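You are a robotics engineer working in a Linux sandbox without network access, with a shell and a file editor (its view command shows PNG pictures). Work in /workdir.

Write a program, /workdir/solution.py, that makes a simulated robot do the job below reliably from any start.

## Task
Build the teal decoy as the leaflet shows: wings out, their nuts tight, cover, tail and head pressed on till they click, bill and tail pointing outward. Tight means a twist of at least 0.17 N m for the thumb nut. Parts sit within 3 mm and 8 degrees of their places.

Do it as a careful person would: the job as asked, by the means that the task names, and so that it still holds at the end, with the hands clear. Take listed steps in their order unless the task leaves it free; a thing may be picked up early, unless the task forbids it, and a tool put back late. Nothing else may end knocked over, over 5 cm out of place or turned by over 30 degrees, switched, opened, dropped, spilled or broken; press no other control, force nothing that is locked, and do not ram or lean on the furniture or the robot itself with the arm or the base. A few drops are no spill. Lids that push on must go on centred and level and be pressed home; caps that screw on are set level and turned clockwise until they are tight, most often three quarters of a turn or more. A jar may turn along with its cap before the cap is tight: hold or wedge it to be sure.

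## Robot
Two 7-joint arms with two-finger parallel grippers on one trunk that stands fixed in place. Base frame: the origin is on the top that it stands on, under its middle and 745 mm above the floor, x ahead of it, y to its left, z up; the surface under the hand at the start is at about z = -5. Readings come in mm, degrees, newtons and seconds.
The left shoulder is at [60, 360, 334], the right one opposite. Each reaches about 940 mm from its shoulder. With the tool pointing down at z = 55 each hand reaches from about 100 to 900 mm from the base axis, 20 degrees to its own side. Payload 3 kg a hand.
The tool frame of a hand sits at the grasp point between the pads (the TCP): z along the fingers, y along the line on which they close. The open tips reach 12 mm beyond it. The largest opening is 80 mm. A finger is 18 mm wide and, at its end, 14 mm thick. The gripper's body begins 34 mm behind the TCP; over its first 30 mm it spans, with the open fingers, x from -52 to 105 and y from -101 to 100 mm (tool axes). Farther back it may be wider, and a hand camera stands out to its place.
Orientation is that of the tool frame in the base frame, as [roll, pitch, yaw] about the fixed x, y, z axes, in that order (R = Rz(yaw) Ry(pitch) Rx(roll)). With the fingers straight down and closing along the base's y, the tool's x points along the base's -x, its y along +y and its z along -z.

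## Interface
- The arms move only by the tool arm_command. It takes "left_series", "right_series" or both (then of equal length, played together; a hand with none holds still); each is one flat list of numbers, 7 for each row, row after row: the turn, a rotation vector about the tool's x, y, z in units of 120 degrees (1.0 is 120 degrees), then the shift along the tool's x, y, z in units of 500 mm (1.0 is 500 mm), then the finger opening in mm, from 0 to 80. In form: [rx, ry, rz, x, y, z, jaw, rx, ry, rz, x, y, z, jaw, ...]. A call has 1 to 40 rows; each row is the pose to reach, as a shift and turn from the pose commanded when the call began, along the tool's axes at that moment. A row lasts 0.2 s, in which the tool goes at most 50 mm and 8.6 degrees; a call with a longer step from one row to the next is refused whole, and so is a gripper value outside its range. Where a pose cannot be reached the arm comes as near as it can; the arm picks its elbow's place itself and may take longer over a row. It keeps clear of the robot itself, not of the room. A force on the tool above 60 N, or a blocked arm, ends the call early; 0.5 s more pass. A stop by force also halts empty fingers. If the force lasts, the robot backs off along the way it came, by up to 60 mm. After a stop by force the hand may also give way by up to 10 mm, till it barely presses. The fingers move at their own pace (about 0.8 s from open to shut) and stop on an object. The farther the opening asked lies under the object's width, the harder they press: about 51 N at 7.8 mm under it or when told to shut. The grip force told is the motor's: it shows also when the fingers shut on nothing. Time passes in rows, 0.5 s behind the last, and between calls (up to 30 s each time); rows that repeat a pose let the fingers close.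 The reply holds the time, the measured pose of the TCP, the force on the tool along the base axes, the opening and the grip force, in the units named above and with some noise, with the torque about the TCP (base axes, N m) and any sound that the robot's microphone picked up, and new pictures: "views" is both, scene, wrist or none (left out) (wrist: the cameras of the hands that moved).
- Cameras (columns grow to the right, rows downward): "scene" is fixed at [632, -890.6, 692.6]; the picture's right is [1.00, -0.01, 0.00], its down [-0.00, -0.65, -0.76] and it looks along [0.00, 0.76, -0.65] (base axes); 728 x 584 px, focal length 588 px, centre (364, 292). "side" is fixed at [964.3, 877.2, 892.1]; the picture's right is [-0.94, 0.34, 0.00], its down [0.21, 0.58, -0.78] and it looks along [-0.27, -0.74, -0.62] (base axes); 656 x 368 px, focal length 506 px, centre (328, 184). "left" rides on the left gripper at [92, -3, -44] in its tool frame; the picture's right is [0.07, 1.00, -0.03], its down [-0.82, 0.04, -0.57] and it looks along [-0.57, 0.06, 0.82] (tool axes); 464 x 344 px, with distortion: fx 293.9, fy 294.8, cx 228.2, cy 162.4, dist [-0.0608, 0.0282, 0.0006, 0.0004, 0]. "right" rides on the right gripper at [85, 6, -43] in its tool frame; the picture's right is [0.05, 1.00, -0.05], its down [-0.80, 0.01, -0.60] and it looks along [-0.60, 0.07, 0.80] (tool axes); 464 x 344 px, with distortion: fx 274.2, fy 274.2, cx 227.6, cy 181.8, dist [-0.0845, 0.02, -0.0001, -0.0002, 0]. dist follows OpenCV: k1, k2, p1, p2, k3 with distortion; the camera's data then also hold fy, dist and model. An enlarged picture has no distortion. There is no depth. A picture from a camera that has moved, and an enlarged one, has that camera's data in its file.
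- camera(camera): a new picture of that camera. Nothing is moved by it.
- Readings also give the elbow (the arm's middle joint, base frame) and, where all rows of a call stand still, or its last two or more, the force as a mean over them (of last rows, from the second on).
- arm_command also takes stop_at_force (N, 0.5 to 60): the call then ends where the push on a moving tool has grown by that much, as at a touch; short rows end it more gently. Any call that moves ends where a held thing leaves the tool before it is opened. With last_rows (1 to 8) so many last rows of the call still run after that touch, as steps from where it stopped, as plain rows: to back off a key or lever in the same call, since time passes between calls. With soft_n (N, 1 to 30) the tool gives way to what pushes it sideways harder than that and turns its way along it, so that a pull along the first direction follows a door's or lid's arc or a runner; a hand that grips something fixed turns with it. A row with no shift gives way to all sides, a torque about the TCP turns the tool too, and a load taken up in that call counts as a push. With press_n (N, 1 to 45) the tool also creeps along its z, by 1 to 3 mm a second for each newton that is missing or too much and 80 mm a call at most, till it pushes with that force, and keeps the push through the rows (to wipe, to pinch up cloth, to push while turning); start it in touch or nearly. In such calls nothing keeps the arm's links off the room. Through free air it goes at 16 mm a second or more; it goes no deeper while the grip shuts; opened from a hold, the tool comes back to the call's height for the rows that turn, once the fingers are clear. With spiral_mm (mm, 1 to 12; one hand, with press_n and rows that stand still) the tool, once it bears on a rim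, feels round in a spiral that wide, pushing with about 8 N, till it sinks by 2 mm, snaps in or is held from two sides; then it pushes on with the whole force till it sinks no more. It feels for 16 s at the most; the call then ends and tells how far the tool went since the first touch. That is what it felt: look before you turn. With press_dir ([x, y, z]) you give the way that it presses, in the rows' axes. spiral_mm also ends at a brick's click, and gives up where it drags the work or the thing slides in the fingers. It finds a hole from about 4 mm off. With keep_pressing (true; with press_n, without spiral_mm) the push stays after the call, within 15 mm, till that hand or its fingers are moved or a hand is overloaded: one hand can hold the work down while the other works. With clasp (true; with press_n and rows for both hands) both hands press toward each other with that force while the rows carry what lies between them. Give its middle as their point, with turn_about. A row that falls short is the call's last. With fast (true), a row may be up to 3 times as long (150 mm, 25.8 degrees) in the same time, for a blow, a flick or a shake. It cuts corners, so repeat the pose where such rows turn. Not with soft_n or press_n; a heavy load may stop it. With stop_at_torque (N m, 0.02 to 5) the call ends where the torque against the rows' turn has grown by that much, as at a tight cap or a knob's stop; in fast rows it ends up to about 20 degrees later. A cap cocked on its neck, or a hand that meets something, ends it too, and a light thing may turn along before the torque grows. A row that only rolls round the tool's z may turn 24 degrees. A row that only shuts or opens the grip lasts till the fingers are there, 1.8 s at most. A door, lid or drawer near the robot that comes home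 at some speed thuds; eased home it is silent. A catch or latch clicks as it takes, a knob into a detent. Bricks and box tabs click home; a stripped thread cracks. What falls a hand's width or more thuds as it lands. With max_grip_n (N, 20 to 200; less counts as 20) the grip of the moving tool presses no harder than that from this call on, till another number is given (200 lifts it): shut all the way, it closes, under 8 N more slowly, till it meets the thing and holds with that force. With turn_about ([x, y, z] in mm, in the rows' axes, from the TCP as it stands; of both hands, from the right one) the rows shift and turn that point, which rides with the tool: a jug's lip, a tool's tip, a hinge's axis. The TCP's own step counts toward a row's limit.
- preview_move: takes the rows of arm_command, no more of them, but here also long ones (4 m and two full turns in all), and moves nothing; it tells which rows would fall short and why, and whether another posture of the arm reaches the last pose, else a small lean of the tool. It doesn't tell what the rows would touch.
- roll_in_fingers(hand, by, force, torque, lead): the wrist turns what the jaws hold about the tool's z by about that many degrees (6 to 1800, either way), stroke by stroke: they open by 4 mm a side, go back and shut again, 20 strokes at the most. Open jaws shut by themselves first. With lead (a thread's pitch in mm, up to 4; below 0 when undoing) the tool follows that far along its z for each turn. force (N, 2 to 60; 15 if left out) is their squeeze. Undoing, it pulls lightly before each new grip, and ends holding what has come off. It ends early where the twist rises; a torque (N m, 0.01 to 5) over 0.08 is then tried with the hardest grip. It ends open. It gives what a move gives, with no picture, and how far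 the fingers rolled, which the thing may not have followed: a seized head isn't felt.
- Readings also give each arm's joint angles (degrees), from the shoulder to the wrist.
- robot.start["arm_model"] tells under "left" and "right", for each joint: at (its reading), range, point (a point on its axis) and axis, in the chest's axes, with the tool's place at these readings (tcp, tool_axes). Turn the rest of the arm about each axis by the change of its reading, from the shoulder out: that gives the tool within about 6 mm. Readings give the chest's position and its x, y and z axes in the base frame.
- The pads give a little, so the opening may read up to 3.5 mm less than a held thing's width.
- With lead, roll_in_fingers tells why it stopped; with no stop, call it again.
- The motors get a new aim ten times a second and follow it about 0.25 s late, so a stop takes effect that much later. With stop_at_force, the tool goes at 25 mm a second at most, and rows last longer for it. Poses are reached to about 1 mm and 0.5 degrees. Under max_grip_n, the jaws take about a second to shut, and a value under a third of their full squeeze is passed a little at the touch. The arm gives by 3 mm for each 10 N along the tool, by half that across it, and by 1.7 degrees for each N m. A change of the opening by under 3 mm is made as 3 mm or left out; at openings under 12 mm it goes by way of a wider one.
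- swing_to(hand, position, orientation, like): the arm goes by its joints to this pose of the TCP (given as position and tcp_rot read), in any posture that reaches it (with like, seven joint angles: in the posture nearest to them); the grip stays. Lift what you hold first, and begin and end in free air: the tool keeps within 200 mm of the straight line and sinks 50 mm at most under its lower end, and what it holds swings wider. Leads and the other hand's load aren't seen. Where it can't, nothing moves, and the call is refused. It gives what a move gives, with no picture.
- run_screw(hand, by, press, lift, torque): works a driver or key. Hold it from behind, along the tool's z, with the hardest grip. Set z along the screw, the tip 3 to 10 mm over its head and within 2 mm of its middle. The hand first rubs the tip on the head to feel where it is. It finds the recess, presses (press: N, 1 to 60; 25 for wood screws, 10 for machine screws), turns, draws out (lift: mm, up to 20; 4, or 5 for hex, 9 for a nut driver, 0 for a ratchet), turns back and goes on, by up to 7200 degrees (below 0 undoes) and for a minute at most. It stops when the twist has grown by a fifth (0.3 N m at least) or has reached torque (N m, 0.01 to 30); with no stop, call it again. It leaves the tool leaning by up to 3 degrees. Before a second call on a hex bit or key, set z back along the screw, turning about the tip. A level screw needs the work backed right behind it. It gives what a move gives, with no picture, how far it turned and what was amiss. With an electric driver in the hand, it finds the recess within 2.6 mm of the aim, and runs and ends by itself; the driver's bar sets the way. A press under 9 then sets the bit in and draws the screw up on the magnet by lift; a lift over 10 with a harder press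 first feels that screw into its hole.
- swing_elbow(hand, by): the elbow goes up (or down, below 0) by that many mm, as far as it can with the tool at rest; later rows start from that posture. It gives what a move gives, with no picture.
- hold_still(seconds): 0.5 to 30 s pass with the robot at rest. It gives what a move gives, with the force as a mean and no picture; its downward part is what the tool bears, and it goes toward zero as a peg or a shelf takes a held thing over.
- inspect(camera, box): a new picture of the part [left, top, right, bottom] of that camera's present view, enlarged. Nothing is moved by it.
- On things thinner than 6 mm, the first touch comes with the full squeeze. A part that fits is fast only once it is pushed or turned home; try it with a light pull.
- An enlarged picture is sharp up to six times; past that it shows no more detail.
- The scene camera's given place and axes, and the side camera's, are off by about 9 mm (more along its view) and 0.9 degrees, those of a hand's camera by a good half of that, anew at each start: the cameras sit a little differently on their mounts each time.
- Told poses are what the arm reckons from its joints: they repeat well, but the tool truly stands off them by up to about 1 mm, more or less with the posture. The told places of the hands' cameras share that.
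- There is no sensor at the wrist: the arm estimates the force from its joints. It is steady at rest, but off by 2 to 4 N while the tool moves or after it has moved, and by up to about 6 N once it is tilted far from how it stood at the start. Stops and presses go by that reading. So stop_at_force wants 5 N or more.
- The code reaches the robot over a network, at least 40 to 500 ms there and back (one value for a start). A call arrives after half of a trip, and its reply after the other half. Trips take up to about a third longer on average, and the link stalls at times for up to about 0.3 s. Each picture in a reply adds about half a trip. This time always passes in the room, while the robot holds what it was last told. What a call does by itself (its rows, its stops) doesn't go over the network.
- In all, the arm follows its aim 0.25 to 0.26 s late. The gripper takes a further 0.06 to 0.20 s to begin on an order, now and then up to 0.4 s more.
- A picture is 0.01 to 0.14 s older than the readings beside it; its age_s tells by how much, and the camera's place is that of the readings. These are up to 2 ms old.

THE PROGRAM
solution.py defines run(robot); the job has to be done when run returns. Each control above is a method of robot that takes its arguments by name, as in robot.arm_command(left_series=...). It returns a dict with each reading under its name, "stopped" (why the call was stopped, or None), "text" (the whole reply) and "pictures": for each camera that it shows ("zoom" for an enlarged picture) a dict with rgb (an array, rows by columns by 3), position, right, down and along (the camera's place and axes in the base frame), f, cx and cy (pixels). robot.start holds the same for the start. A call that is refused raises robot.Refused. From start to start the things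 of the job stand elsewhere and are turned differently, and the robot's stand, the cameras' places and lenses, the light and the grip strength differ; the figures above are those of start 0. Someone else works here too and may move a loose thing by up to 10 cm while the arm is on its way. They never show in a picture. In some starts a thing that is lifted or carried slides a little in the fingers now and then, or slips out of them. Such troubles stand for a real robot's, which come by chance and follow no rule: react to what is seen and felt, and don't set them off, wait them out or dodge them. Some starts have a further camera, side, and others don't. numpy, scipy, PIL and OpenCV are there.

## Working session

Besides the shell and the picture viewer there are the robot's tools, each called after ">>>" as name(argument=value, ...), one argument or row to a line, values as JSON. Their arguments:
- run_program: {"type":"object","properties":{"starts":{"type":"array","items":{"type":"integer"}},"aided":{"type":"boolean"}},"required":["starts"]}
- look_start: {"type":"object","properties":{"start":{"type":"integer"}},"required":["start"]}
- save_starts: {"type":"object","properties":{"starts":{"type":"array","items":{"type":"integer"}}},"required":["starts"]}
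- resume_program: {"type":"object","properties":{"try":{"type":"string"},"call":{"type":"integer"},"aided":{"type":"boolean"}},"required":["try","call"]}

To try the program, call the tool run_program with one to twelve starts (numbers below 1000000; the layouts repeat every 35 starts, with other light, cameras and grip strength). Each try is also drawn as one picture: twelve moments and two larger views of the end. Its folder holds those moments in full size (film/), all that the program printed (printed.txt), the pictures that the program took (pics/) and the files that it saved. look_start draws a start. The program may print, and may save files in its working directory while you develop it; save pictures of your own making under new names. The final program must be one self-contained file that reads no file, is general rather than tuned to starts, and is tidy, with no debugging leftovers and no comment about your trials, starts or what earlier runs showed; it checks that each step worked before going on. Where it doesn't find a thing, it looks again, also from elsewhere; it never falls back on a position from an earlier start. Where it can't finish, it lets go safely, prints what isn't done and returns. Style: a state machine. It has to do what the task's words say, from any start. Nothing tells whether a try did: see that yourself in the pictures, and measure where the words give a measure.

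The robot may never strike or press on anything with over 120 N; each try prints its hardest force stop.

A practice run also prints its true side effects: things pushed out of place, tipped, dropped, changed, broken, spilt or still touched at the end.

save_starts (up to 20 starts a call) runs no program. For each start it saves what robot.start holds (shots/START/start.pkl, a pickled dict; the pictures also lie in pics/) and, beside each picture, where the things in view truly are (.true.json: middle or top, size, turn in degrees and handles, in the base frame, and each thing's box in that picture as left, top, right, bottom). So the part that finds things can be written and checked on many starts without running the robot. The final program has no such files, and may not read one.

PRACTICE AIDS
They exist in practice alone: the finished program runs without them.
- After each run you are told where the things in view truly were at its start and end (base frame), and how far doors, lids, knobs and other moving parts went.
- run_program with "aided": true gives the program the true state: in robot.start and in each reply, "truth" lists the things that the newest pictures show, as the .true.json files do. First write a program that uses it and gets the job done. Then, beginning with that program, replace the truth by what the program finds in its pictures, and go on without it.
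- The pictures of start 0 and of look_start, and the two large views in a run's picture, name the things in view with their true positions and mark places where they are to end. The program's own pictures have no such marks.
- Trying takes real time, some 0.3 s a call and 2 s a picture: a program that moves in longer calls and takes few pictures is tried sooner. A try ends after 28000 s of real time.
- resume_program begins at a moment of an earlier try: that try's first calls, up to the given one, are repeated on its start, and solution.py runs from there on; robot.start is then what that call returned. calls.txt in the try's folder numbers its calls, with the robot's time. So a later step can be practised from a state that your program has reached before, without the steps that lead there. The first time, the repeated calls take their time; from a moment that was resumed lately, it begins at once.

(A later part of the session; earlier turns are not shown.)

```bash
cd /workdir && sed -n 935,1330p solution.py
```

```text
Hold = collections.namedtuple('Hold', 'cost arm grasp pose room')
STANDOFF = 45.0
# The ways to hold the shut fingers for a touch, with their lowest edge on z = 0.
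POINTERS = np.array([shift(z=abs(T[2, :2]) @ FINGER[0, 1, :2]) @ T @ shift(z=-TIP) for T in (
    turn(Z, bearing) @ turn(Y, 180 - slant) @ turn(Z, roll) for bearing in range(0, 360, 30)
    for slant, roll in [(0, 0), *itertools.product((25, 45, 65), range(0, 360, 90))])])


def resting(shape, up):
    """The pose of a shape that lies on z = 0 with that axis up and its middle over the origin."""
    axis = unit(np.cross(up, Z)) if abs(up[2]) < 0.999 else X
    T = turn(axis, lean(up)) @ frame(-shape.middle)
    return shift(z=-carry(T, shape.corners)[:, 2].min()) @ T


@functools.lru_cache(maxsize=None)
def room_between(first, second):
    """The room between two hands that come in to these grasps on one part."""
    return min(box_distance(hand_boxes(a.width + 10, a.width, swept=True),
                            carry(invert(a.pose) @ b.pose, hand_shape(round(b.width)).skin(10)), cap=15)
               for a, b in ((first, second), (second, first)))


def partners(hold, others):
    """Those of the other hand's holds that can be taken at the same time as this one, the best first."""
    rooms = [(h, room_between(hold.grasp, h.grasp)) for h in others if h.arm is not hold.arm]
    return sorted((h._replace(cost=h.cost + 16 / (room + 2)) for h, room in rooms if room > 2), key=lambda h: h.cost)


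class Bench:
    """What is known of the table top, and the moves that are possible on it."""

    def __init__(self, arms):
        self.arms = arms
        self.table, self.base, self.body, self.parts = 0.0, bare_body(1), None, []
        self.fixtures, self.spots = np.zeros((0, 3)), np.zeros((0, 4))
        self.feet = [carry(shift(*arm.points[0, :2]), lathe([(90, 0), (90, 200)]).skin(15)) for arm in arms]

    @property
    def hull(self):
        return self.base.shape

    @property
    def levels(self):
        return self.table, self.table + BOARD

    @property
    def cover(self):
        return next(part for part in self.parts if part.name == 'cover')

    def waiting(self):
        return [part for part in self.parts if not part.mounted]

    def other(self, arm):
        return next(a for a in self.arms if a is not arm)

    def holder(self, part):
        return next((arm for arm in self.arms if arm.part is part), None)

    def things(self, but=None):
        parts = [(p.shape, p.pose) for p in self.parts if not self.holder(p)]
        return [(shape, T) for shape, T in [(self.hull, self.body)] + parts if T is not None and shape is not but]

    def assembly(self, but=None):
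        """The body with the parts that sit on it without play, as one shape; and the other parts on it."""
        mounted = [p for p in self.parts if p.mounted and p is not but]
        shapes = [p.shape.moved(invert(self.body) @ p.pose) for p in mounted if 'wing' not in p.name]
        return (Shape([piece for shape in [self.hull] + shapes for piece in shape.pieces]),
                [(p.shape, p.pose) for p in mounted if 'wing' in p.name])

    def decoy(self):
        """Points on the body and on all that is mounted, in the body's frame."""
        mounted = [carry(invert(self.body) @ p.pose, p.shape.skin()) for p in self.parts if p.mounted]
        return np.vstack([self.hull.skin(), *mounted])

    def move_body(self, T):
        for part in self.parts:
            if part.mounted:
                part.pose = T @ invert(self.body) @ part.pose
        self.body = T

    def obstacles(self, but=None, more=()):
        return np.vstack([self.fixtures, *self.feet, *more] + [carry(T, shape.skin()) for shape, T in self.things(but)])

    def room(self, arm, pose, joints, boxes, obstacles):
        """How far the boxes of a hand, and its arm, are from the obstacles and the table."""
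        lowest = pose[2, 3] + (boxes * pose[2, :3]).min(1).sum(1).min()
        middles, radii = arm.links(joints)
        lowest_link = (middles[:, 2] - radii).min()
        high = obstacles[obstacles[:, 2] > lowest_link - 40]
        return min(lowest - self.table, lowest_link - self.table, (cdist(high, middles) - radii).min(initial=40),
                   box_distance(boxes, carry(invert(pose), obstacles[obstacles[:, 2] > lowest - 40])))

    def route(self, arm, target):
        """Poses that take a hand and its load to the target, as low as is clear; None if there is no way."""
        start = arm.pose
        (first, last), strain = arm.solve([start, target])
        if np.isinf(strain[1]):
            return None
        first[6] = arm.joints[6] + wrap(first[6] - arm.joints[6])
        boxes, obstacles = arm.boxes(), self.obstacles(more=[self.other(arm).skin()])
        turning = arm.forward(np.linspace(first, last, 21))[0]
        angle = 20 * max(gap(A, B)[1] for A, B in zip(turning, turning[1:]))
        count = int(1.6 * max(gap(start, target)[0] / ROW_MM, angle / ROW_DEGREES)) + 2
        shares = np.sin(np.linspace(0, np.pi / 2, count + 1))[:, None] ** 2
        crossing = arm.forward(first + shares * (last - first))[0]
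        crossing[:, :3, 3] = start[:3, 3] + shares * (target[:3, 3] - start[:3, 3])
        crossing[0], crossing[-1] = start, target
        for floor in min(start[2, 3], target[2, 3]) + np.array([0, 25, 50, 80, 120, 170, 230, 300]):
            crossing[:, 2, 3] = np.maximum(crossing[:, 2, 3], floor)
            path = np.array([start, *line(start, crossing[0]), *crossing[1:], *line(crossing[-1], target)])
            joints, strain = arm.solve(path)
            way = np.r_[0, np.cumsum(np.linalg.norm(np.diff(path[:, :3, 3], axis=0), axis=1))]
            if np.isinf(strain[way > 60]).any() or abs(np.diff(joints[way > 60], axis=0)).max(initial=0) > 40:
                continue
            room = np.array([self.room(arm, T, q, boxes, obstacles) for T, q in zip(path, joints)])
            if (room > np.minimum(18, np.minimum(room[0] + way / 8, room[-1] + (way[-1] - way) / 8) - 3)).all():
                return list(path[1:])
        return None

    def leeway(self, arm, step):
        """The room that a hand and its load have along a short straight step."""
        boxes, obstacles = arm.boxes(), self.obstacles(more=[self.other(arm).skin()])
        return np.array([self.room(arm, frame(share * step) @ arm.pose, arm.joints, boxes, obstacles)
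                         for share in np.linspace(0.3, 1, 8)])

    def way_out(self, arm):
        """Where a short step brings a hand that is hemmed in, with the most room all the way."""
        steps = [40 * Z, *circle(30, 25, 12), *circle(40, 0, 12)]
        reached = arm.solve([frame(step) @ arm.pose for step in steps])[1] < np.inf
        room = np.array([self.leeway(arm, step) for step in steps])
        return frame(steps[np.argmax(room.mean(1) + 3 * room.min(1) + 10 * reached)]) @ arm.pose

    def vantages(self, arm, shape, T, distance, slant, unlike=()):
        """Poses for a look at a thing, the best first: in reach, unhindered, and across the given cameras."""
        point, skin = carry(T, shape.middle), carry(T, shape.skin(8)[::1 + len(shape.skin(8)) // 60])
        poses = [arm.vantage(point, distance * farther, bearing, angle) for farther, angle in
                 ((1, slant), (1.25, 0.6 * slant), (1.3, 58), (1.5, 5)) for bearing in range(0, 360, 20)]
        other = self.other(arm)
        blockers = self.things(shape) + [(hand_shape(round(other.width)), other.pose)]
        obstacles = self.obstacles(more=[other.skin()])
        costs = {}
        for k, (pose, joints, strain) in enumerate(zip(poses, *arm.solve(poses))):
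            if k == 36 and len(costs) > 8:
                break
            if strain < np.inf and self.room(arm, pose, joints, hand_boxes(80, 0), obstacles) > 25:
                eye = (pose @ arm.camera)[:3, 3]
                hidden = np.any([s.hides(carry(invert(B), skin), carry(invert(B), eye)) for s, B in blockers], axis=0)
                alike = [unit((point - eye)[:2]) @ unit((point - C[:3, 3])[:2]) for C in unlike]
                costs[k] = (0.5 * strain + abs(joints - arm.joints).max() / 150 + 6 * hidden.mean() + 1.5 * (k // 18)
                            + 2 * max([a * a + 0.6 * a for a in alike], default=0))
        return [poses[k] for k in sorted(costs, key=costs.get)]

    def holds(self, pairs, poses, obstacles, steepest):
        """Each pair of arm and grasp that can get at the part, with the best of the part's poses for it."""
        found = {}
        for arm in self.arms:
            tries = [(grasp, pose, pose @ grasp.pose) for a, grasp in pairs if a is arm for pose in poses]
            tries = [(grasp, pose, T) for grasp, pose, T in tries if lean(-T[:3, 2]) < steepest]
            if not tries:
                continue
            joints, strain = arm.solve([T for _, _, T in tries])
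            strain = np.maximum(strain, arm.solve([T @ shift(z=-STANDOFF) for _, _, T in tries])[1])
            costs = 0.6 * strain + [grasp.cost + 3 * (lean(-T[:3, 2]) / steepest) ** 1.5 for grasp, _, T in tries]
            for k in np.argsort(costs):
                grasp, pose, T = tries[k]
                if costs[k] < np.inf and (arm, grasp) not in found:
                    room = self.room(arm, T, joints[k], hand_boxes(grasp.width + 6, grasp.width, swept=True), obstacles)
                    if room > (0 if grasp is arm.grasp else 1):
                        found[arm, grasp] = Hold(costs[k] + 4 / (room + 1), arm, grasp, pose, room)
        return sorted(found.values(), key=lambda hold: hold.cost)

    def picks(self, part, pose, firm=False, more=()):
        """The ways to get hold of a part that lies at the pose, or the way that it is held."""
        if pose is None:
            arm = self.holder(part)
            return [Hold(0, arm, arm.grasp, None, 0)]
        if any(cdist(wing[:, :2], carry(pose, part.shape.skin(8))[:, :2]).min() < 8 for wing in more):
            return []
        pairs = [(arm, grasp) for arm in self.arms for grasp in part.grasps if grasp.firm or not firm]
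        return self.holds(pairs, [pose], self.obstacles(part.shape, more), 58)

    def seats(self, part, pairs, more=()):
        goals = [self.body @ goal for goal in part.goals]
        pairs = [(arm, grasp) for arm, grasp in pairs if grasp.firm]
        return self.holds(pairs, goals, self.obstacles(part.shape, more), 6 if part.fastening == 'screw' else 36)

    def meeting(self, giver, taker):
        """The taker's hold at the place in the air where both hands can be on the part; None if there is none."""
        left, right = (h.grasp.pose for h in sorted((giver, taker), key=lambda hold: hold.arm.name))
        across = unit(right[:3, 2] - left[:3, 2])
        ahead = unit(np.cross(across, 0.01 * left[:3, 0] - right[:3, 2] - left[:3, 2]))
        level = invert(frame((left[:3, 3] + right[:3, 3]) / 2, np.c_[ahead, across, np.cross(ahead, across)]))
        poses = np.array([shift(x, 0, z) @ turn(Z, yaw) @ turn(X, roll) @ turn(Y, pitch) @ level
                          for x, z, yaw, roll, pitch in itertools.product(
                              (480, 560), (200, 260, 320), (-20, 0, 20), (-15, 0, 15), range(0, 360, 30))])
        solved = [(h, *h.arm.solve(poses @ h.grasp.pose @ shift(z=-back))) for h in (giver, taker) for back in (0, 70)]
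        costs = 0.3 * sum(strain for _, _, strain in solved) + poses[:, 2, 3] / 200
        obstacles = self.obstacles()
        for k in np.argsort(costs)[:150]:
            if costs[k] < np.inf and all(self.room(h.arm, poses[k] @ h.grasp.pose, joints[k], hand_boxes(80, 0, True),
                                                   obstacles) > 30 for h, joints, _ in solved):
                return taker._replace(pose=poses[k])
        return None

    def plan(self, part, pose, handovers=1):
        """Holds that bring a part to its place in its turn: the first one, those of any hand-overs, and the last."""
        more = [carry(self.body @ p.goals[0], p.shape.skin()) for p in self.parts[:self.parts.index(part)]
                if 'wing' in p.name and not p.mounted]
        picks = {(h.arm, h.grasp): h for h in self.picks(part, pose, True, more)}
        direct = [(picks[h.arm, h.grasp], h) for h in self.seats(part, picks, more)]
        if direct:
            return list(min(direct, key=lambda chain: chain[0].cost + chain[1].cost))
        pairs = list(itertools.product(self.arms, part.grasps))
        picks = self.picks(part, pose, False, more)[:40]
        seats = self.seats(part, pairs, more) if picks else []
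        once = ((a, b) for a in picks for b in partners(a, seats)[:2])
        twice = ((a, between, b) for between in (Hold(grasp.cost, arm, grasp, None, 0) for arm, grasp in pairs)
                 for b in partners(between, seats)[:1] for a in partners(between, picks)[:1])
        for chains in (once, twice)[:handovers]:
            for chain in sorted(chains, key=lambda chain: sum(hold.cost for hold in chain))[:12]:
                meetings = [self.meeting(a, b) for a, b in zip(chain, chain[1:])]
                if all(meetings):
                    return [chain[0], *meetings, chain[-1]]
        return None

    def free_spots(self, part, cramped=None):
        """Up to six spots for a part to wait for its turn, well away from a cramped one; the near and roomy first."""
        earlier = [carry(self.body @ p.goals[0], p.shape.skin()) for p in self.parts[:self.parts.index(part)]]
        obstacles = self.obstacles(part.shape, earlier)
        standing = obstacles[obstacles[:, 2] > self.table + BOARD + 1][::3]
        spots = self.spots[self.spots[:, 3] > min(part.shape.radius, 50), :3]
        if cramped and cramped.pose is not None:
            spots = spots[np.linalg.norm(spots - cramped.pose[:3, 3], axis=1) > 140 + part.shape.radius]
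        room = cdist(spots[:, :2], standing[:, :2]).min(1) - part.shape.radius
        costs, chosen = np.linalg.norm(spots - part.pose[:3, 3], axis=1) / 8 - np.minimum(room, 100), []
        for k in np.argsort(costs):
            if room[k] > 15 and len(chosen) < 6 and all(np.linalg.norm(spots[k] - spot) > 70 for spot in chosen):
                chosen.append(spots[k])
        return chosen

    def plan_aside(self, part, pose, cramped=None):
        """Two holds that take a part to a free spot from where it can be mounted later."""
        picks = {(h.arm, grasp): h for h in self.picks(part, pose)[:24] for grasp in part.releases(h.grasp)}
        nearest = max((T[:3, :3] @ up for T in part.twins for up in part.any_ups), key=lambda up: up @ part.pose[2, :3])
        for ups, spot in itertools.product([(nearest, Z), [part.twins[-1][:3, 2]]], self.free_spots(part, cramped)):
            rests = [frame(spot) @ turn(Z, yaw) @ resting(part.shape, up) for up in ups for yaw in range(0, 360, 45)]
            for hold in self.holds(picks, rests, self.obstacles(part.shape), 58)[:3]:
                if self.plan(part, hold.pose):
                    return [picks[hold.arm, hold.grasp], hold]
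        return None

    def movable(self, part, pose):
        return self.picks(part, pose) and (self.plan(part, pose, handovers=2) or self.plan_aside(part, pose))

    def threatened(self, part):
        """Whether a part lies where it could not be mounted from in its turn, and can be moved now."""
        return (part.pose is not None and not self.plan(part, part.pose, handovers=2)
                and (self.plan_aside(part, part.pose) or self.in_the_way(part) or self.plan_shove(part)))

    def in_the_way(self, part):
        """A loose neighbour that keeps the hands from the part, if there is one."""
        skin = carry(part.pose, part.shape.skin(8))
        for other in self.waiting():
            pose = other.pose
            if other is part or pose is None or cdist(skin, carry(pose, other.shape.skin(8))).min() > 110:
                continue
            other.pose = None
            freed = self.movable(part, part.pose)
            other.pose = pose
            if freed and self.plan_aside(other, pose, part):
                return other
        return None

    def touch(self, arm, stations):
        """Poses of a shut hand, turned alike, for stations of a point, obstacles and the room needed there."""
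        poses = [frame(point) @ POINTERS for point, _, _ in stations]
        joints, strains = zip(*map(arm.solve, poses))
        costs = np.max(strains, 0) + 2 * POINTERS[:, 2, 2]
        for k in np.argsort(costs):
            if costs[k] < np.inf and all(self.room(arm, T[k], q[k], hand_boxes(0), obstacles) > needed
                                         for T, q, (_, obstacles, needed) in zip(poses, joints, stations)):
                yield [T[k] for T in poses]

    def plan_shove(self, part):
        """An arm and the poses with which its shut fingers shove a part out to where it can be taken."""
        skin, obstacles = carry(part.pose, part.shape.skin()), self.obstacles(part.shape)
        middle, tree = carry(part.pose, part.shape.middle), cKDTree(obstacles)
        flanks, bare, ways = skin[skin[:, 2] > skin[:, 2].min() + 5], self.spots[self.spots[:, 3] > 0, :2], []
        for way, distance in itertools.product(circle(1, sides=24), (30, 60, 90, 120)):
            track = flanks[:, None] + np.outer(np.arange(10, distance + 1, 10), way)
            rubbing = (tree.query(track, distance_upper_bound=3)[0] < 3).sum() / len(flanks)
            if rubbing < 0.3 and cdist(bare, [(middle + distance * way)[:2]]).min() < 30:
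                ways.append((distance + 400 * rubbing, way, distance))
        for _, way, distance in sorted(ways, key=lambda w: w[0]):
            shoved = frame((distance - 15) * way) @ part.pose
            if not any(hold.room > 3 for hold in self.picks(part, shoved)):
                continue
            lane = skin[abs((skin - middle) @ np.cross(Z, way)) < 16]
            start = middle + (((lane - middle) @ way).min() - 20) * way - 3 * Z
            stations = [(start + z * Z, np.vstack([obstacles, skin]), 2) for z in (50, 25, 0)]
            stations += [(start + s * (distance + 8) * way, obstacles, 2) for s in (0.33, 0.67, 1)]
            arms = sorted(self.arms, key=lambda a: -SIDE[a.name] * middle[1])
            shove = next(((arm, T[0], T[2], T[-1]) for arm in arms for T in self.touch(arm, stations)), None)
            if shove and self.movable(part, shoved):
                return shove
        return None

    def handle(self):
        """What the decoy can be dragged by, and its pose."""
        return (self.cover, self.cover.pose) if self.cover.mounted and self.cover.fast else (self.base, self.body)

    def drags(self, ends):
        """Those of the body's poses that the decoy can be dragged to, each with a hold on its handle for that."""
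        handle, pose = self.handle()
        holds = self.holds(list(itertools.product(self.arms, handle.grasps)), [pose], self.obstacles(handle.shape), 20)
        loose = [carry(p.pose, p.shape.skin()) for p in self.waiting() if p.pose is not None]
        standing, decoy = np.vstack([self.fixtures, *loose]), cKDTree(self.decoy())

        def distances(T):
            return decoy.query(carry(invert(T), standing), distance_upper_bound=15)[0]

        needed = np.minimum(distances(self.body) - 3, 12)
        for end in ends if holds else ():
            path = line(self.body, end, 10, eased=False)
            on_table = cdist(carry(end, FOOT)[:, :2], self.spots[:, :2]).min(1).max() < 15
            if not on_table or any((distances(T) < needed).any() for T in path[::-1]):
                continue
            for hold in holds:
                poses = np.array([self.body, *path]) @ invert(self.body) @ hold.pose @ hold.grasp.pose
                joints, strain = hold.arm.solve(poses)
                rooms = (self.room(hold.arm, T, q, hand_boxes(80), standing) for T, q in zip(poses, joints))
                if strain.max() < np.inf and abs(np.diff(joints, axis=0)).max() < 40 and min(rooms) > 15:
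                    yield hold, end
                    break

    def plan_drag(self, part):
        """A drag of the decoy that frees a part beside it or, with no part given, bares what the wings hide."""
        start, outline = self.body, self.decoy()[::10]
        steps = [0 * X] + [step for radius in (50, 100, 150) for step in circle(radius, sides=12)]
        if not part:
            turned = [frame(step) @ start @ turn(Z, yaw) for step in steps for yaw in (45, -45)]
            return next(self.drags([start @ shift(90), start @ shift(-90), *turned]), None)

        def merit(T):
            clear = cdist(carry(T, outline)[:, :2], [carry(part.pose, part.shape.middle)[:2]]).min()
            return min(clear, 130) - sum(gap(start, T)) / 5

        ends = [frame(step) @ start @ turn(Z, yaw) for step in steps for yaw in range(-90, 91, 30)]
        useful = [T for T in sorted(ends, key=merit, reverse=True) if merit(T) > merit(start)]
        drags = list(itertools.islice(self.drags(useful), 25))
        for hold, end in drags:
            self.move_body(end)
            freed = self.movable(part, part.pose)
            self.move_body(start)
            if freed:
                return hold, end
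        return drags[0] if drags and not self.plan_shove(part) else None   # this at least makes room for a shove

    def wedges(self, arm, stroke):
        """Poses for shut fingers where a wing or the hull would swing, were the other hand to turn the body along."""
        other, obstacles, stroke = self.other(arm), self.obstacles(), [*stroke, shift(z=30) @ stroke[0]]
        busy = np.vstack([other.skin(T, joints)[::3] for T, joints in zip(stroke, other.solve(stroke)[0])])
        wings = sorted(self.assembly()[1], key=lambda wing: -gap(wing[1], stroke[0])[0])
        for (shape, T), inside in itertools.product([*wings, (self.hull, self.body)], (35, 22)):
            corners = carry(T, shape.girth())
            sides = np.roll(corners, -1, 0) - corners
            rim = np.linspace(corners, corners + sides, 12)
            swing = np.cross(rim - stroke[0][:3, 3], Z)
            reach, lever = np.linalg.norm(swing, axis=2), (swing * unit(np.cross(sides, Z))).sum(2)
            k = np.unravel_index(np.argmax(lever * (abs(reach.max() - inside - reach) < 3)), lever.shape)
            point = rim[k] + 18 * swing[k] / lever[k] - 9 * Z
            yield from (pose for pose, _ in self.touch(arm, [(point, busy, 18), (point, obstacles, 3)]))

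    def plan_twist(self, part):
        """A hold for turning a nut on its stud, if there is one, and poses for the other hand as a wedge."""
        pairs = [(arm, grasp) for arm in self.arms for grasp in part.grasps if grasp.firm]
        holds, first = self.holds(pairs, [self.body @ part.goals[0]], self.obstacles(part.shape), 6), None
        for hold in sorted(holds, key=lambda h: h.cost - SIDE[h.arm.name] * (h.pose - self.body)[1, 3] / 5):
            stroke = [hold.pose @ hold.grasp.pose @ turn(Z, a) for a in (0, STROKE / 2, STROKE)]
            if hold.arm.solve(stroke)[1].max() < np.inf:
                first, wedges = first or hold, list(itertools.islice(self.wedges(self.other(hold.arm), stroke), 6))
                if len(wedges) > 1:
                    return hold, wedges
        return first, []


# ---------------------------------------------------------------- finding things on the table

CELL, CORNER, CELLS = 2.0, np.array([100.0, -660.0]), np.array([420, 660])
DIRECTIONS = 12
# Hues as the logarithms of red and of blue over green, with the table as grey, and how far they may be off.
HUES = {'red': ((0.7, -0.15), (0.3, 0.3)), 'rust': ((0.48, -0.27), (0.2, 0.2)), 'brass': ((0.22, -0.62), (0.18, 0.32)),
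        'brown': ((0.1, -0.11), (0.12, 0.14)), 'blue': ((-0.1, 0.4), (0.3, 0.2)), 'black': ((0.04, 0), (0.16, 0.14)),
        'grey': ((0.12, -0.12), (0.25, 0.28))}
```

```bash
cd /workdir && sed -n 1330,1720p solution.py
```

```text
class Chart:
    """What views from above show on level planes over the table: edges, by their direction, and hues."""

    def __init__(self, views, table):
        self.views, self.table, self.layers = views, table, {}
        self.hues = {v: np.log((v.smooth[..., ::2] + 8) / (v.smooth[..., 1:2] + 8)) for v in views}
        alike = {v: [w for w in views if w.mount is v.mount] for v in views}   # the views of the same camera
        self.whites = {v: np.percentile([w.smooth[::9, ::9, 0] for w in alike[v]], 75) for v in views}
        greys = [np.median([self.hues[w][::9, ::9] for w in alike[v]], axis=(0, 1, 2)) for v in views]
        for view, grey in zip(views, greys):
            self.hues[view] -= grey
        self.sheets = [sheet for sheet in map(self.sheet, views) if sheet]

    def sheet(self, view):
        """A view laid flat on the table; its channels are the edge directions and, last, what it covers."""
        x, y = (np.arange(2 * n) * CELL / 2 + c - CELL / 4 for n, c in zip(CELLS, CORNER))
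        back = invert(view.pose)[:3]
        lens = np.array([[view.f, 0, view.centre[0]], [0, view.f, view.centre[1]], [0, 0, 1]])
        H = lens @ back @ [[CELL / 2, 0, x[0]], [0, CELL / 2, y[0]], [0, 0, self.table], [0, 0, 1]]
        clear = np.pad(np.ones(view.size[::-1] - 6, np.uint8), 3)
        for shape, T in view.blockers[:1]:
            for solid in shape.solids:
                outline = np.clip(view.project(carry(T, solid.rings.reshape(-1, 3))), -3000, 3000)
                cv2.fillConvexPoly(clear, cv2.convexHull(outline.astype(np.int32)), 0)
        covered = cv2.warpPerspective(clear, H, (len(x), len(y)), flags=cv2.WARP_INVERSE_MAP)[::2, ::2]
        left, top, width, height = cv2.boundingRect(covered)
        if min(width, height) < 4:
            return None
        covered = covered[top:top + height, left:left + width].astype(np.float32)
        flat = cv2.warpPerspective(np.sqrt(view.smooth + 10), H @ [[1, 0, 2 * left], [0, 1, 2 * top], [0, 0, 1]],
                                   (2 * width, 2 * height), flags=cv2.WARP_INVERSE_MAP | cv2.INTER_LINEAR,
                                   borderMode=cv2.BORDER_REPLICATE)
        rise = cv2.Sobel(flat, cv2.CV_32F, 1, 0, scale=0.125) + 1j * cv2.Sobel(flat, cv2.CV_32F, 0, 1, scale=0.125)
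        doubled = (rise ** 2).sum(-1)
        strength = abs(doubled) / (abs(doubled) + 0.06)
        channels = []
        for k in range(DIRECTIONS):
            edges = strength * (0.5 - 0.5 * np.cos(np.angle(doubled) - np.float32(2 * np.pi * k / DIRECTIONS))) ** 10
            edges = cv2.resize(cv2.dilate(edges, np.ones((3, 3))), (width, height), interpolation=cv2.INTER_AREA)
            channels.append(cv2.GaussianBlur(edges, (0, 0), 0.6) * covered)
        return view.pose[:3, 3], (left, top), channels + [covered]

    def layer(self, z):
        """The edges that the views agree on at a height, 0 to 100 for each direction and cell."""
        if z not in self.layers:
            total = np.zeros((DIRECTIONS + 1, *CELLS[::-1]), np.float32)
            for eye, corner, channels in self.sheets:
                shrink = (eye[2] - z) / (eye[2] - self.table)
                under = (eye[:2] - CORNER) / CELL
                offset = under + shrink * (corner - under)
                left, top = np.maximum(offset.astype(int), 0)
                window = total[:, top:top + channels[0].shape[0], left:left + channels[0].shape[1]]
                for part, channel in zip(window, channels):
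                    part += cv2.warpAffine(channel, np.c_[shrink * np.eye(2), offset - (left, top)], part.shape[::-1])
            self.layers[z] = (100 * total[:-1] / (total[-1] + 0.4)).astype(np.uint8)
        return self.layers[z]

    def guesses(self, shape, ups, levels, allowed, count=6):
        """The resting poses at which most of a shape's outline lies on edges, within the allowed cells."""
        found = []
        for up, level in itertools.product(ups, levels):
            rest = shift(z=level) @ resting(shape, up)
            index, fraction, _, _ = shape.outline(carry(invert(rest), 3000 * Z), 40 + int(shape.radius / 2))
            points = carry(rest, shape.on_edges(index, fraction))
            angles = heading((carry(rest, shape.on_edges(index, fraction + 0.1)) - points).T)
            layers = [self.layer(z) for z in 4 * np.rint(points[:, 2] / 4)]
            rim = int(np.linalg.norm(points[:, :2], axis=1).max() / CELL) + 1
            left, top, width, height = cv2.boundingRect(allowed[rim:-rim, rim:-rim])
            if not width:
                continue
            first, window = np.array([left, top]) + rim, allowed[rim + top:, rim + left:][:height, :width]
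            crosswise = (abs(wrap(angles, 180)) > 45).astype(int)
            for yaw in np.linspace(0, 360, min(3 * rim, 120), endpoint=False):
                cells = np.rint(carry(turn(Z, yaw), points)[:, :2] / CELL).astype(int) + first
                directions = np.rint((angles + yaw) * DIRECTIONS / 180).astype(int) % DIRECTIONS
                totals = np.zeros((2, height, width), np.int16)
                for layer, group, k, (i, j) in zip(layers, crosswise, directions, cells):
                    totals[group] += layer[k, j:j + height, i:i + width]
                total = totals[0] + totals[1] + 2 * np.minimum(*totals)
                _, most, _, cell = cv2.minMaxLoc(total * window)
                found.append((most / len(points), shift(*CORNER + CELL * (first + cell)) @ turn(Z, yaw) @ rest))
        kept, marks = [], shape.skin(8)[::1 + len(shape.skin(8)) // 150]
        for _, T in sorted(found, key=lambda f: -f[0])[:150]:
            if len(kept) < count and all(cdist(carry(T, marks), carry(K, shape.skin())).min(1).max() > 6 for K in kept):
                kept.append(T)
        return kept

    def tinged(self, part, view, pixels):
        """Which of the pixels have about the part's hue; of a pale part, only its shaded faces count."""
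        (hue, leeway), hues = HUES[part.colour], read(self.hues[view], pixels)
        bare = part.shape.pale & (read(view.smooth, pixels)[..., 0] > 0.87 * self.whites[view])
        return (np.linalg.norm((hues - hue) / leeway, axis=-1) < 1.3) & ~bare

    def blots(self, part, allowed):
        """Small patches of the allowed cells near which every view shows something of the part's colour."""
        places, kept = cell_places(self.table + BOARD), np.ones(CELLS[::-1], np.uint8)
        for view in self.views:
            pixels = view.project(places)
            blots = np.uint8(self.tinged(part, view, pixels) | ~view.holds(pixels))
            kept &= cv2.dilate(cv2.erode(blots, disc(2)), disc(20))
        _, labels, stats, _ = cv2.connectedComponentsWithStats(cv2.erode(kept, disc(12)) & cv2.erode(allowed, disc(16)))
        small = [label for label in np.argsort(-stats[:, cv2.CC_STAT_AREA]) if stats[label, 2:4].max() * CELL < 140]
        return [cv2.dilate(np.uint8(labels == label), disc(12)) & allowed for label in small[:5]]

    def likeness(self, part, T, things):
        """How well the colours at a pose suit the part, from 0 to 1."""
        hues, tinged, skin = [np.zeros((1, 2))], [[0]], part.shape.skin()
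        for view in showing(self.views, carry(T, skin)):
            points = carry(T, skin[~part.shape.hides(skin, carry(invert(T), view.pose[:3, 3]))])
            pixels, seen = view.project(points)[None], view.shows(points, things)
            hues.append(read(self.hues[view], pixels)[0, seen])
            tinged.append((self.tinged(part, view, pixels)[0] & seen)[view.shows(points)])
        hue, leeway = HUES[part.colour]
        miss = (((np.median(np.vstack(hues), 0) - hue) / leeway) ** 2).sum()
        taken = footprint(things[1:])[footprint([(part.shape, T)]) > 0]
        overlap = taken.sum() / (len(taken) + 1)
        return np.exp(-0.1 * miss ** 2 - 2 * overlap ** 2) * min(1, 0.4 + 3 * np.concatenate(tinged).mean())

    def find(self, part, ups, levels, things, allowed):
        """The pose of a part that the views bear out best, and how well; where edges fail, its colour leads."""
        def best_in(cells):
            fits = [fit_part(part, guess, showing(self.views, carry(guess, part.shape.corners)), things, count=110)
                    for guess in self.guesses(part.shape, ups, levels, cells)]
            return best([(None, 0.0)] + [(T, merit * self.likeness(part, T, things)) for T, merit in fits])

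        found = best_in(allowed)
        return found if found[1] > 0.52 else best([found, *map(best_in, self.blots(part, allowed))])

    def ground(self, things, sites):
        """Points on the boards, and spots among the things and sites, each with the radius that is bare and level."""
        places, votes = cell_places(self.table + BOARD), np.zeros(CELLS[::-1])
        for view in self.views:
            pixels = view.project(places)
            red, blue = cv2.split(read(self.hues[view], pixels))
            votes += view.holds(pixels) * np.where((red > 0.15) & (blue < -0.2) & (red - blue > 0.45), 2, -1)
        orange = cv2.morphologyEx((votes > 0) & ~cv2.dilate(footprint(things), disc(8)), cv2.MORPH_OPEN, disc(10))
        covered = cv2.dilate(footprint(things[1:]), disc(24))
        boards = np.zeros_like(orange)
        count, labels = cv2.connectedComponents(cv2.dilate(orange, disc(12)) | covered)
        for label in range(1, count):
            cells = cv2.findNonZero(orange * (labels == label))
            if cells is not None and max(cv2.minAreaRect(cells)[1]) * CELL < 340:
                cv2.fillConvexPoly(boards, cv2.boxPoints(cv2.minAreaRect(cells)).astype(np.int32), 1)
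        boards = cv2.dilate(boards | orange, disc(4))
        edges = np.where(boards, *(self.layer(4 * round(z / 4)).max(0) for z in (self.table + BOARD + 4, self.table)))
        bare = ((edges < 45) | covered) & (votes != 0) & (cv2.morphologyEx(boards, cv2.MORPH_GRADIENT, disc(6)) == 0)
        among = np.array([carry(T, shape.middle)[:2] for shape, T in things] + sites)
        inside = cv2.fillConvexPoly(np.zeros_like(orange), cv2.convexHull(np.int32((among - CORNER) / CELL)), 1)
        places[boards == 0, 2] = self.table
        spots = np.dstack([places, CELL * cv2.distanceTransform(bare, cv2.DIST_L2, 3)])
        return places[::2, ::2][boards[::2, ::2] > 0] - 1.5 * Z, spots[::8, ::8][inside[::8, ::8] > 0]


def cell_places(z):
    return np.dstack([*(CORNER[:, None, None] + CELL * np.indices(CELLS[::-1])[::-1]), np.full(CELLS[::-1], z)])


def disc(radius):
    return cv2.getStructuringElement(cv2.MORPH_ELLIPSE, (2 * int(radius / CELL) + 1,) * 2)


def around(points, radius):
    """The cells within the radius of any of the points."""
    return footprint([(Shape([lathe([(radius, 0), (radius, 1)])]), frame(point)) for point in points])


def footprint(things):
    """The cells that the things stand over."""
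    covered = np.zeros(CELLS[::-1], np.uint8)
    for shape, T in things:
        for solid in shape.solids:
            cells = np.rint((carry(T, solid.rings.reshape(-1, 3))[:, :2] - CORNER) / CELL)
            cv2.fillConvexPoly(covered, cv2.convexHull(cells.astype(np.int32)), 1)
    return covered


# ---------------------------------------------------------------- moving about and looking

class Rig:
    """The two arms at the bench: the moves and looks that the job's states are made of."""

    def __init__(self, robot):
        readings = dict(robot.start)
        self.arms = [Arm(robot, name, readings) for name in HANDS]
        self.bench = Bench(self.arms)

    def park(self, arm):
        """Takes an arm out of the way and back to its usual posture; a part that it holds stays over the table."""
        x, y, z = (430, 330, 260) if arm.part else (470, 540, 300)
        home = shift(x, SIDE[arm.name] * y, z) @ turn(Y, 180)
        for _ in range(5):
            if max(gap(arm.pose, home)) > 5:
                arm.sweep(self.bench.route(arm, home) or line(arm.pose, self.bench.way_out(arm)))
        if arm.pose[2, 3] < z - 5:
            raise Trouble(f'the {arm.name} arm finds no way out')
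        usual = arm.solve([home])[0][0]
        if abs(usual - arm.joints).max() > 12:
            arm.call('swing_to', hand=arm.name, position=home[:3, 3].tolist(), orientation=[180, 0, 180],
                     like=usual.tolist())

    def travel(self, arm, *targets):
        """Takes a hand to the first of the targets that there is a way to."""
        targets = list(itertools.compress(targets, arm.solve(targets)[1] < np.inf))
        if abs(wrap(arm.solve([arm.pose])[0][0] - arm.joints)).max() > 35:
            self.park(arm)
        for hindrance in (None, self.bench.other(arm), arm):
            if hindrance:
                self.park(hindrance)
            for target in targets[:4]:
                path = self.bench.route(arm, target)
                if path:
                    arm.sweep(path)
                    if max(gap(arm.pose, target)) > 8:
                        raise Trouble(f'the {arm.name} arm fell short')
                    return
        raise Trouble(f'the {arm.name} arm finds no way')

    def view(self, arm, box=((0, 0), (1, 1))):
        other = self.bench.other(arm)
        fingers = Shape(hand_shape(round(arm.width)).pieces[len(PALM):])
        return View(arm.picture(box), arm.mount, [(fingers, arm.pose), (hand_shape(round(other.width)), other.pose)])

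    def look(self, arm, points, margin=12):
        """A view of the points and what lies within the margin of them."""
        grown = np.reshape(points, (-1, 1, 3)) + margin * np.vstack([np.eye(3), -np.eye(3)])
        return self.view(arm, arm.box_round(grown.reshape(-1, 3)))

    def make_room(self, arm, point, radius=450):
        """Parks the other arm if it is near a point where this one is to work."""
        other = self.bench.other(arm)
        if np.linalg.norm(other.pose[:2, 3] - point[:2]) < radius:
            self.park(other)

    def free_arm(self, point):
        """The empty hand on the point's side of the table, with room made for it."""
        arm = min(self.arms, key=lambda a: (a.part is not None, -SIDE[a.name] * point[1]))
        self.make_room(arm, point)
        return arm

    def scan(self, arm, aside, wide):
        """Views from above of an arm's half of the table, if wide up to its foot; aside shifts the stations."""
        self.park(self.bench.other(arm))
        side, views = SIDE[arm.name], []
        arm.jaw = 80
        stations = (570, 150, 30, 12), (610, 300, 0, 22), (570, 350, -35, 12), (300, 300, 0, -15), (300, 430, 0, 0)
        for x, y, bearing, slant in stations if wide else stations[:3]:
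            point = x, side * (y + aside * (y - 250) / 30), 0
            self.travel(arm, *[arm.vantage(point, 430, side * bearing + a, slant) for a in (aside, 0)])
            views += [self.view(arm, np.add([(0, 0), (0.5, 0.5)], corner))
                      for corner in itertools.product((0, 0.5), repeat=2)]
        return views

    def circle(self, arm, shape, T, points, stations, unlike=()):
        """Views of the points around a thing, one by one from several sides; stations are distances and slants."""
        cameras = list(unlike)
        for distance, slant in stations:
            poses = self.bench.vantages(arm, shape, T, distance, slant, cameras)
            if not poses:
                raise Trouble(f'the {arm.name} camera has no place to look from')
            self.travel(arm, *poses)
            cameras.append(arm.pose @ arm.camera)
            yield self.look(arm, points, 18)

    def surroundings(self, part, pose):
        """Points that span a part and the deck around its place."""
        deck = carry(self.bench.body @ shift(*0.6 * part.goals[0][:2, 3]), circle(60))
        return np.vstack([carry(pose, part.shape.corners), deck])

    def sight_body(self, views, part, pose):
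        """Brings the body's pose up to date, trusting the last view most, and makes the views agree on it."""
        bench, sightings = self.bench, []
        for view in views:
            shape, wings = bench.assembly(part)
            T, merit, _ = fit(shape, bench.body, [view], spread(2, 0.6, 0.08, 1.5), 6, [(part.shape, pose), *wings],
                              count=700)
            if merit > 0.38:
                bench.move_body(T)
                sightings.append((view, T))
        if not sightings:
            raise Trouble('the body is not where it was')
        for view, T in sightings:
            view.told = bench.body @ invert(T) @ view.told

    def gauge(self, part, stations=()):
        """Measures how a part sits in the hand; given stations for the other hand, also where the body is under it."""
        bench = self.bench
        arm = bench.holder(part)
        arm.confirm_hold()
        other, guess = bench.other(arm), arm.pose @ invert(arm.grasp.pose)
        points = self.surroundings(part, guess) if stations else carry(guess, part.shape.corners)
        views = list(self.circle(other, part.shape, guess, points, stations, [arm.pose @ arm.camera]))
        views = (views or [self.look(other, points, 16)]) + [self.look(arm, points, 16)]
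        if stations:
            self.sight_body(views, part, guess)
        T, merit = fit_held(part.shape, guess, arm.pose, views, bench.things(), 0.3 if stations else 1.5)
        if merit < 0.4:
            raise Trouble(f'the {part.name} is not made out in the hand')
        arm.grasp = Grasp(invert(T) @ arm.pose, arm.grasp.width, 0, arm.grasp.firm)
        return T

    def sight_mounted(self, arm, part, slant):
        """Brings the poses of the body and of a part on it up to date; tells whether the part is made out."""
        bench, stations = self.bench, ((240, slant), (240, slant + 15))
        self.make_room(arm, part.pose[:3, 3])
        arm.jaw = 80
        views = list(self.circle(arm, part.shape, part.pose, self.surroundings(part, part.pose), stations))
        self.sight_body(views, part, part.pose)
        T, merit, _ = fit(part.shape, part.pose, views, spread(1, 3, 2.5, 2.5), 6, bench.things(part.shape), 0.3)
        if merit > 0.4:
            part.pose = T
        return merit > 0.4

    def take(self, arm, part, grasp, pose):
        """Moves the open hand in to a grasp on the part and closes it; backs out again if that fails."""
        target = pose @ grasp.pose
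        before = target @ shift(z=(arm.pose[:3, 3] - target[:3, 3]) @ target[:3, 2])
        opening = arm.jaw
        arm.glide(before)
        if arm.feel(target, step=4) < 4:
            arm.grip(0)
            if -6 < arm.width - grasp.width < 3:
                arm.part, arm.grasp = part, Grasp(invert(pose) @ arm.pose, grasp.width, 0, grasp.firm)
                return
            arm.grip(opening)
        arm.glide(before)
        raise Trouble(f'the fingers did not get hold of the {part.name}')

    def lift(self, arm, target):
        """Lifts a held part; if the body comes up with it, sets both down again and lets go."""
        part, start, tare = arm.part, arm.pose, arm.force
        arm.glide(target)
        if arm.force[2] - min(tare[2], 1) < -6.5:
            arm.feel(start, 15)
            self.let_go(arm)
            part.pose, part.mounted = start @ invert(arm.grasp.pose), True
            raise Trouble(f'the {part.name} is stuck')

    def draw_in(self, arm):
        """Draws a part that has just been lifted away from the table's far edge, if there is room to do it low."""
        back = np.clip(arm.pose[0, 3] - 560, 0, 90)
        for step in [rise * Z - back * X for rise in (10, 35, 60) if back > 50]:
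            if self.bench.leeway(arm, step).min() > 10 and arm.solve([frame(step) @ arm.pose])[1][0] < np.inf:
                arm.glide(frame(step) @ arm.pose)
                return

    def let_go(self, arm, back=STANDOFF):
        """Opens the hand, though not so far that the backs of its fingers jam, and draws it back."""
        arm.part = None
        arm.grip(max(arm.width, arm.grasp.width) + 6)
        if arm.width < arm.jaw - 0.7:
            arm.grip(min(arm.width - 1.2, arm.jaw - 3))
        arm.glide(arm.pose @ shift(z=-back))

    def put_down(self, arm):
        """Sets down whatever a hand holds, as it is held: on a free spot if there is a way to one."""
        if arm.part:
            middle = carry(arm.pose @ invert(arm.grasp.pose), arm.part.shape.middle)
            targets = [frame(spot + 150 * Z - middle) @ arm.pose for spot in self.bench.free_spots(arm.part)]
            arm.sweep(next(filter(None, (self.bench.route(arm, T) for T in targets)), [arm.pose]))
            arm.feel(shift(z=self.bench.table - arm.pose[2, 3]) @ arm.pose, 6, step=5)
            self.let_go(arm)

    def lower(self, arm, target, enough):
        """Feels a held part down until it is near enough to the target; gives how far above that it stays."""
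        tare = arm.force
        for attempt in range(3):
            if attempt == 1:
                for _ in range(4):
                    arm.push(12, tare)
            if attempt == 2:
                arm.follow([arm.pose] * 3, press_n=10, spiral_mm=3, press_dir=(-arm.pose[2, :3]).tolist())
            arm.feel(frame([*arm.pose[:2, 3], target[2, 3] - 6], target[:3, :3]) if attempt else shift(z=-6) @ target)
            short = arm.pose[2, 3] - target[2, 3]
            if short < enough:
                break
        return short


# ---------------------------------------------------------------- the state machine

State = enum.Enum('State', 'SURVEY CHOOSE EXAMINE PLAN DRAG SHOVE PICK HAND_OVER SET_ASIDE ALIGN SEAT PRESS SCREW '
                           'TIGHTEN CHECK REVIEW RECOVER SEARCH GIVE_UP DONE')
PATIENCE = 10  # troubles with one part before the job is given up
ROUNDS = 4     # tries at making a part fast once it is on its peg


class Job:
    """Each state is the method of that name; it gives the next state or raises Trouble."""
```

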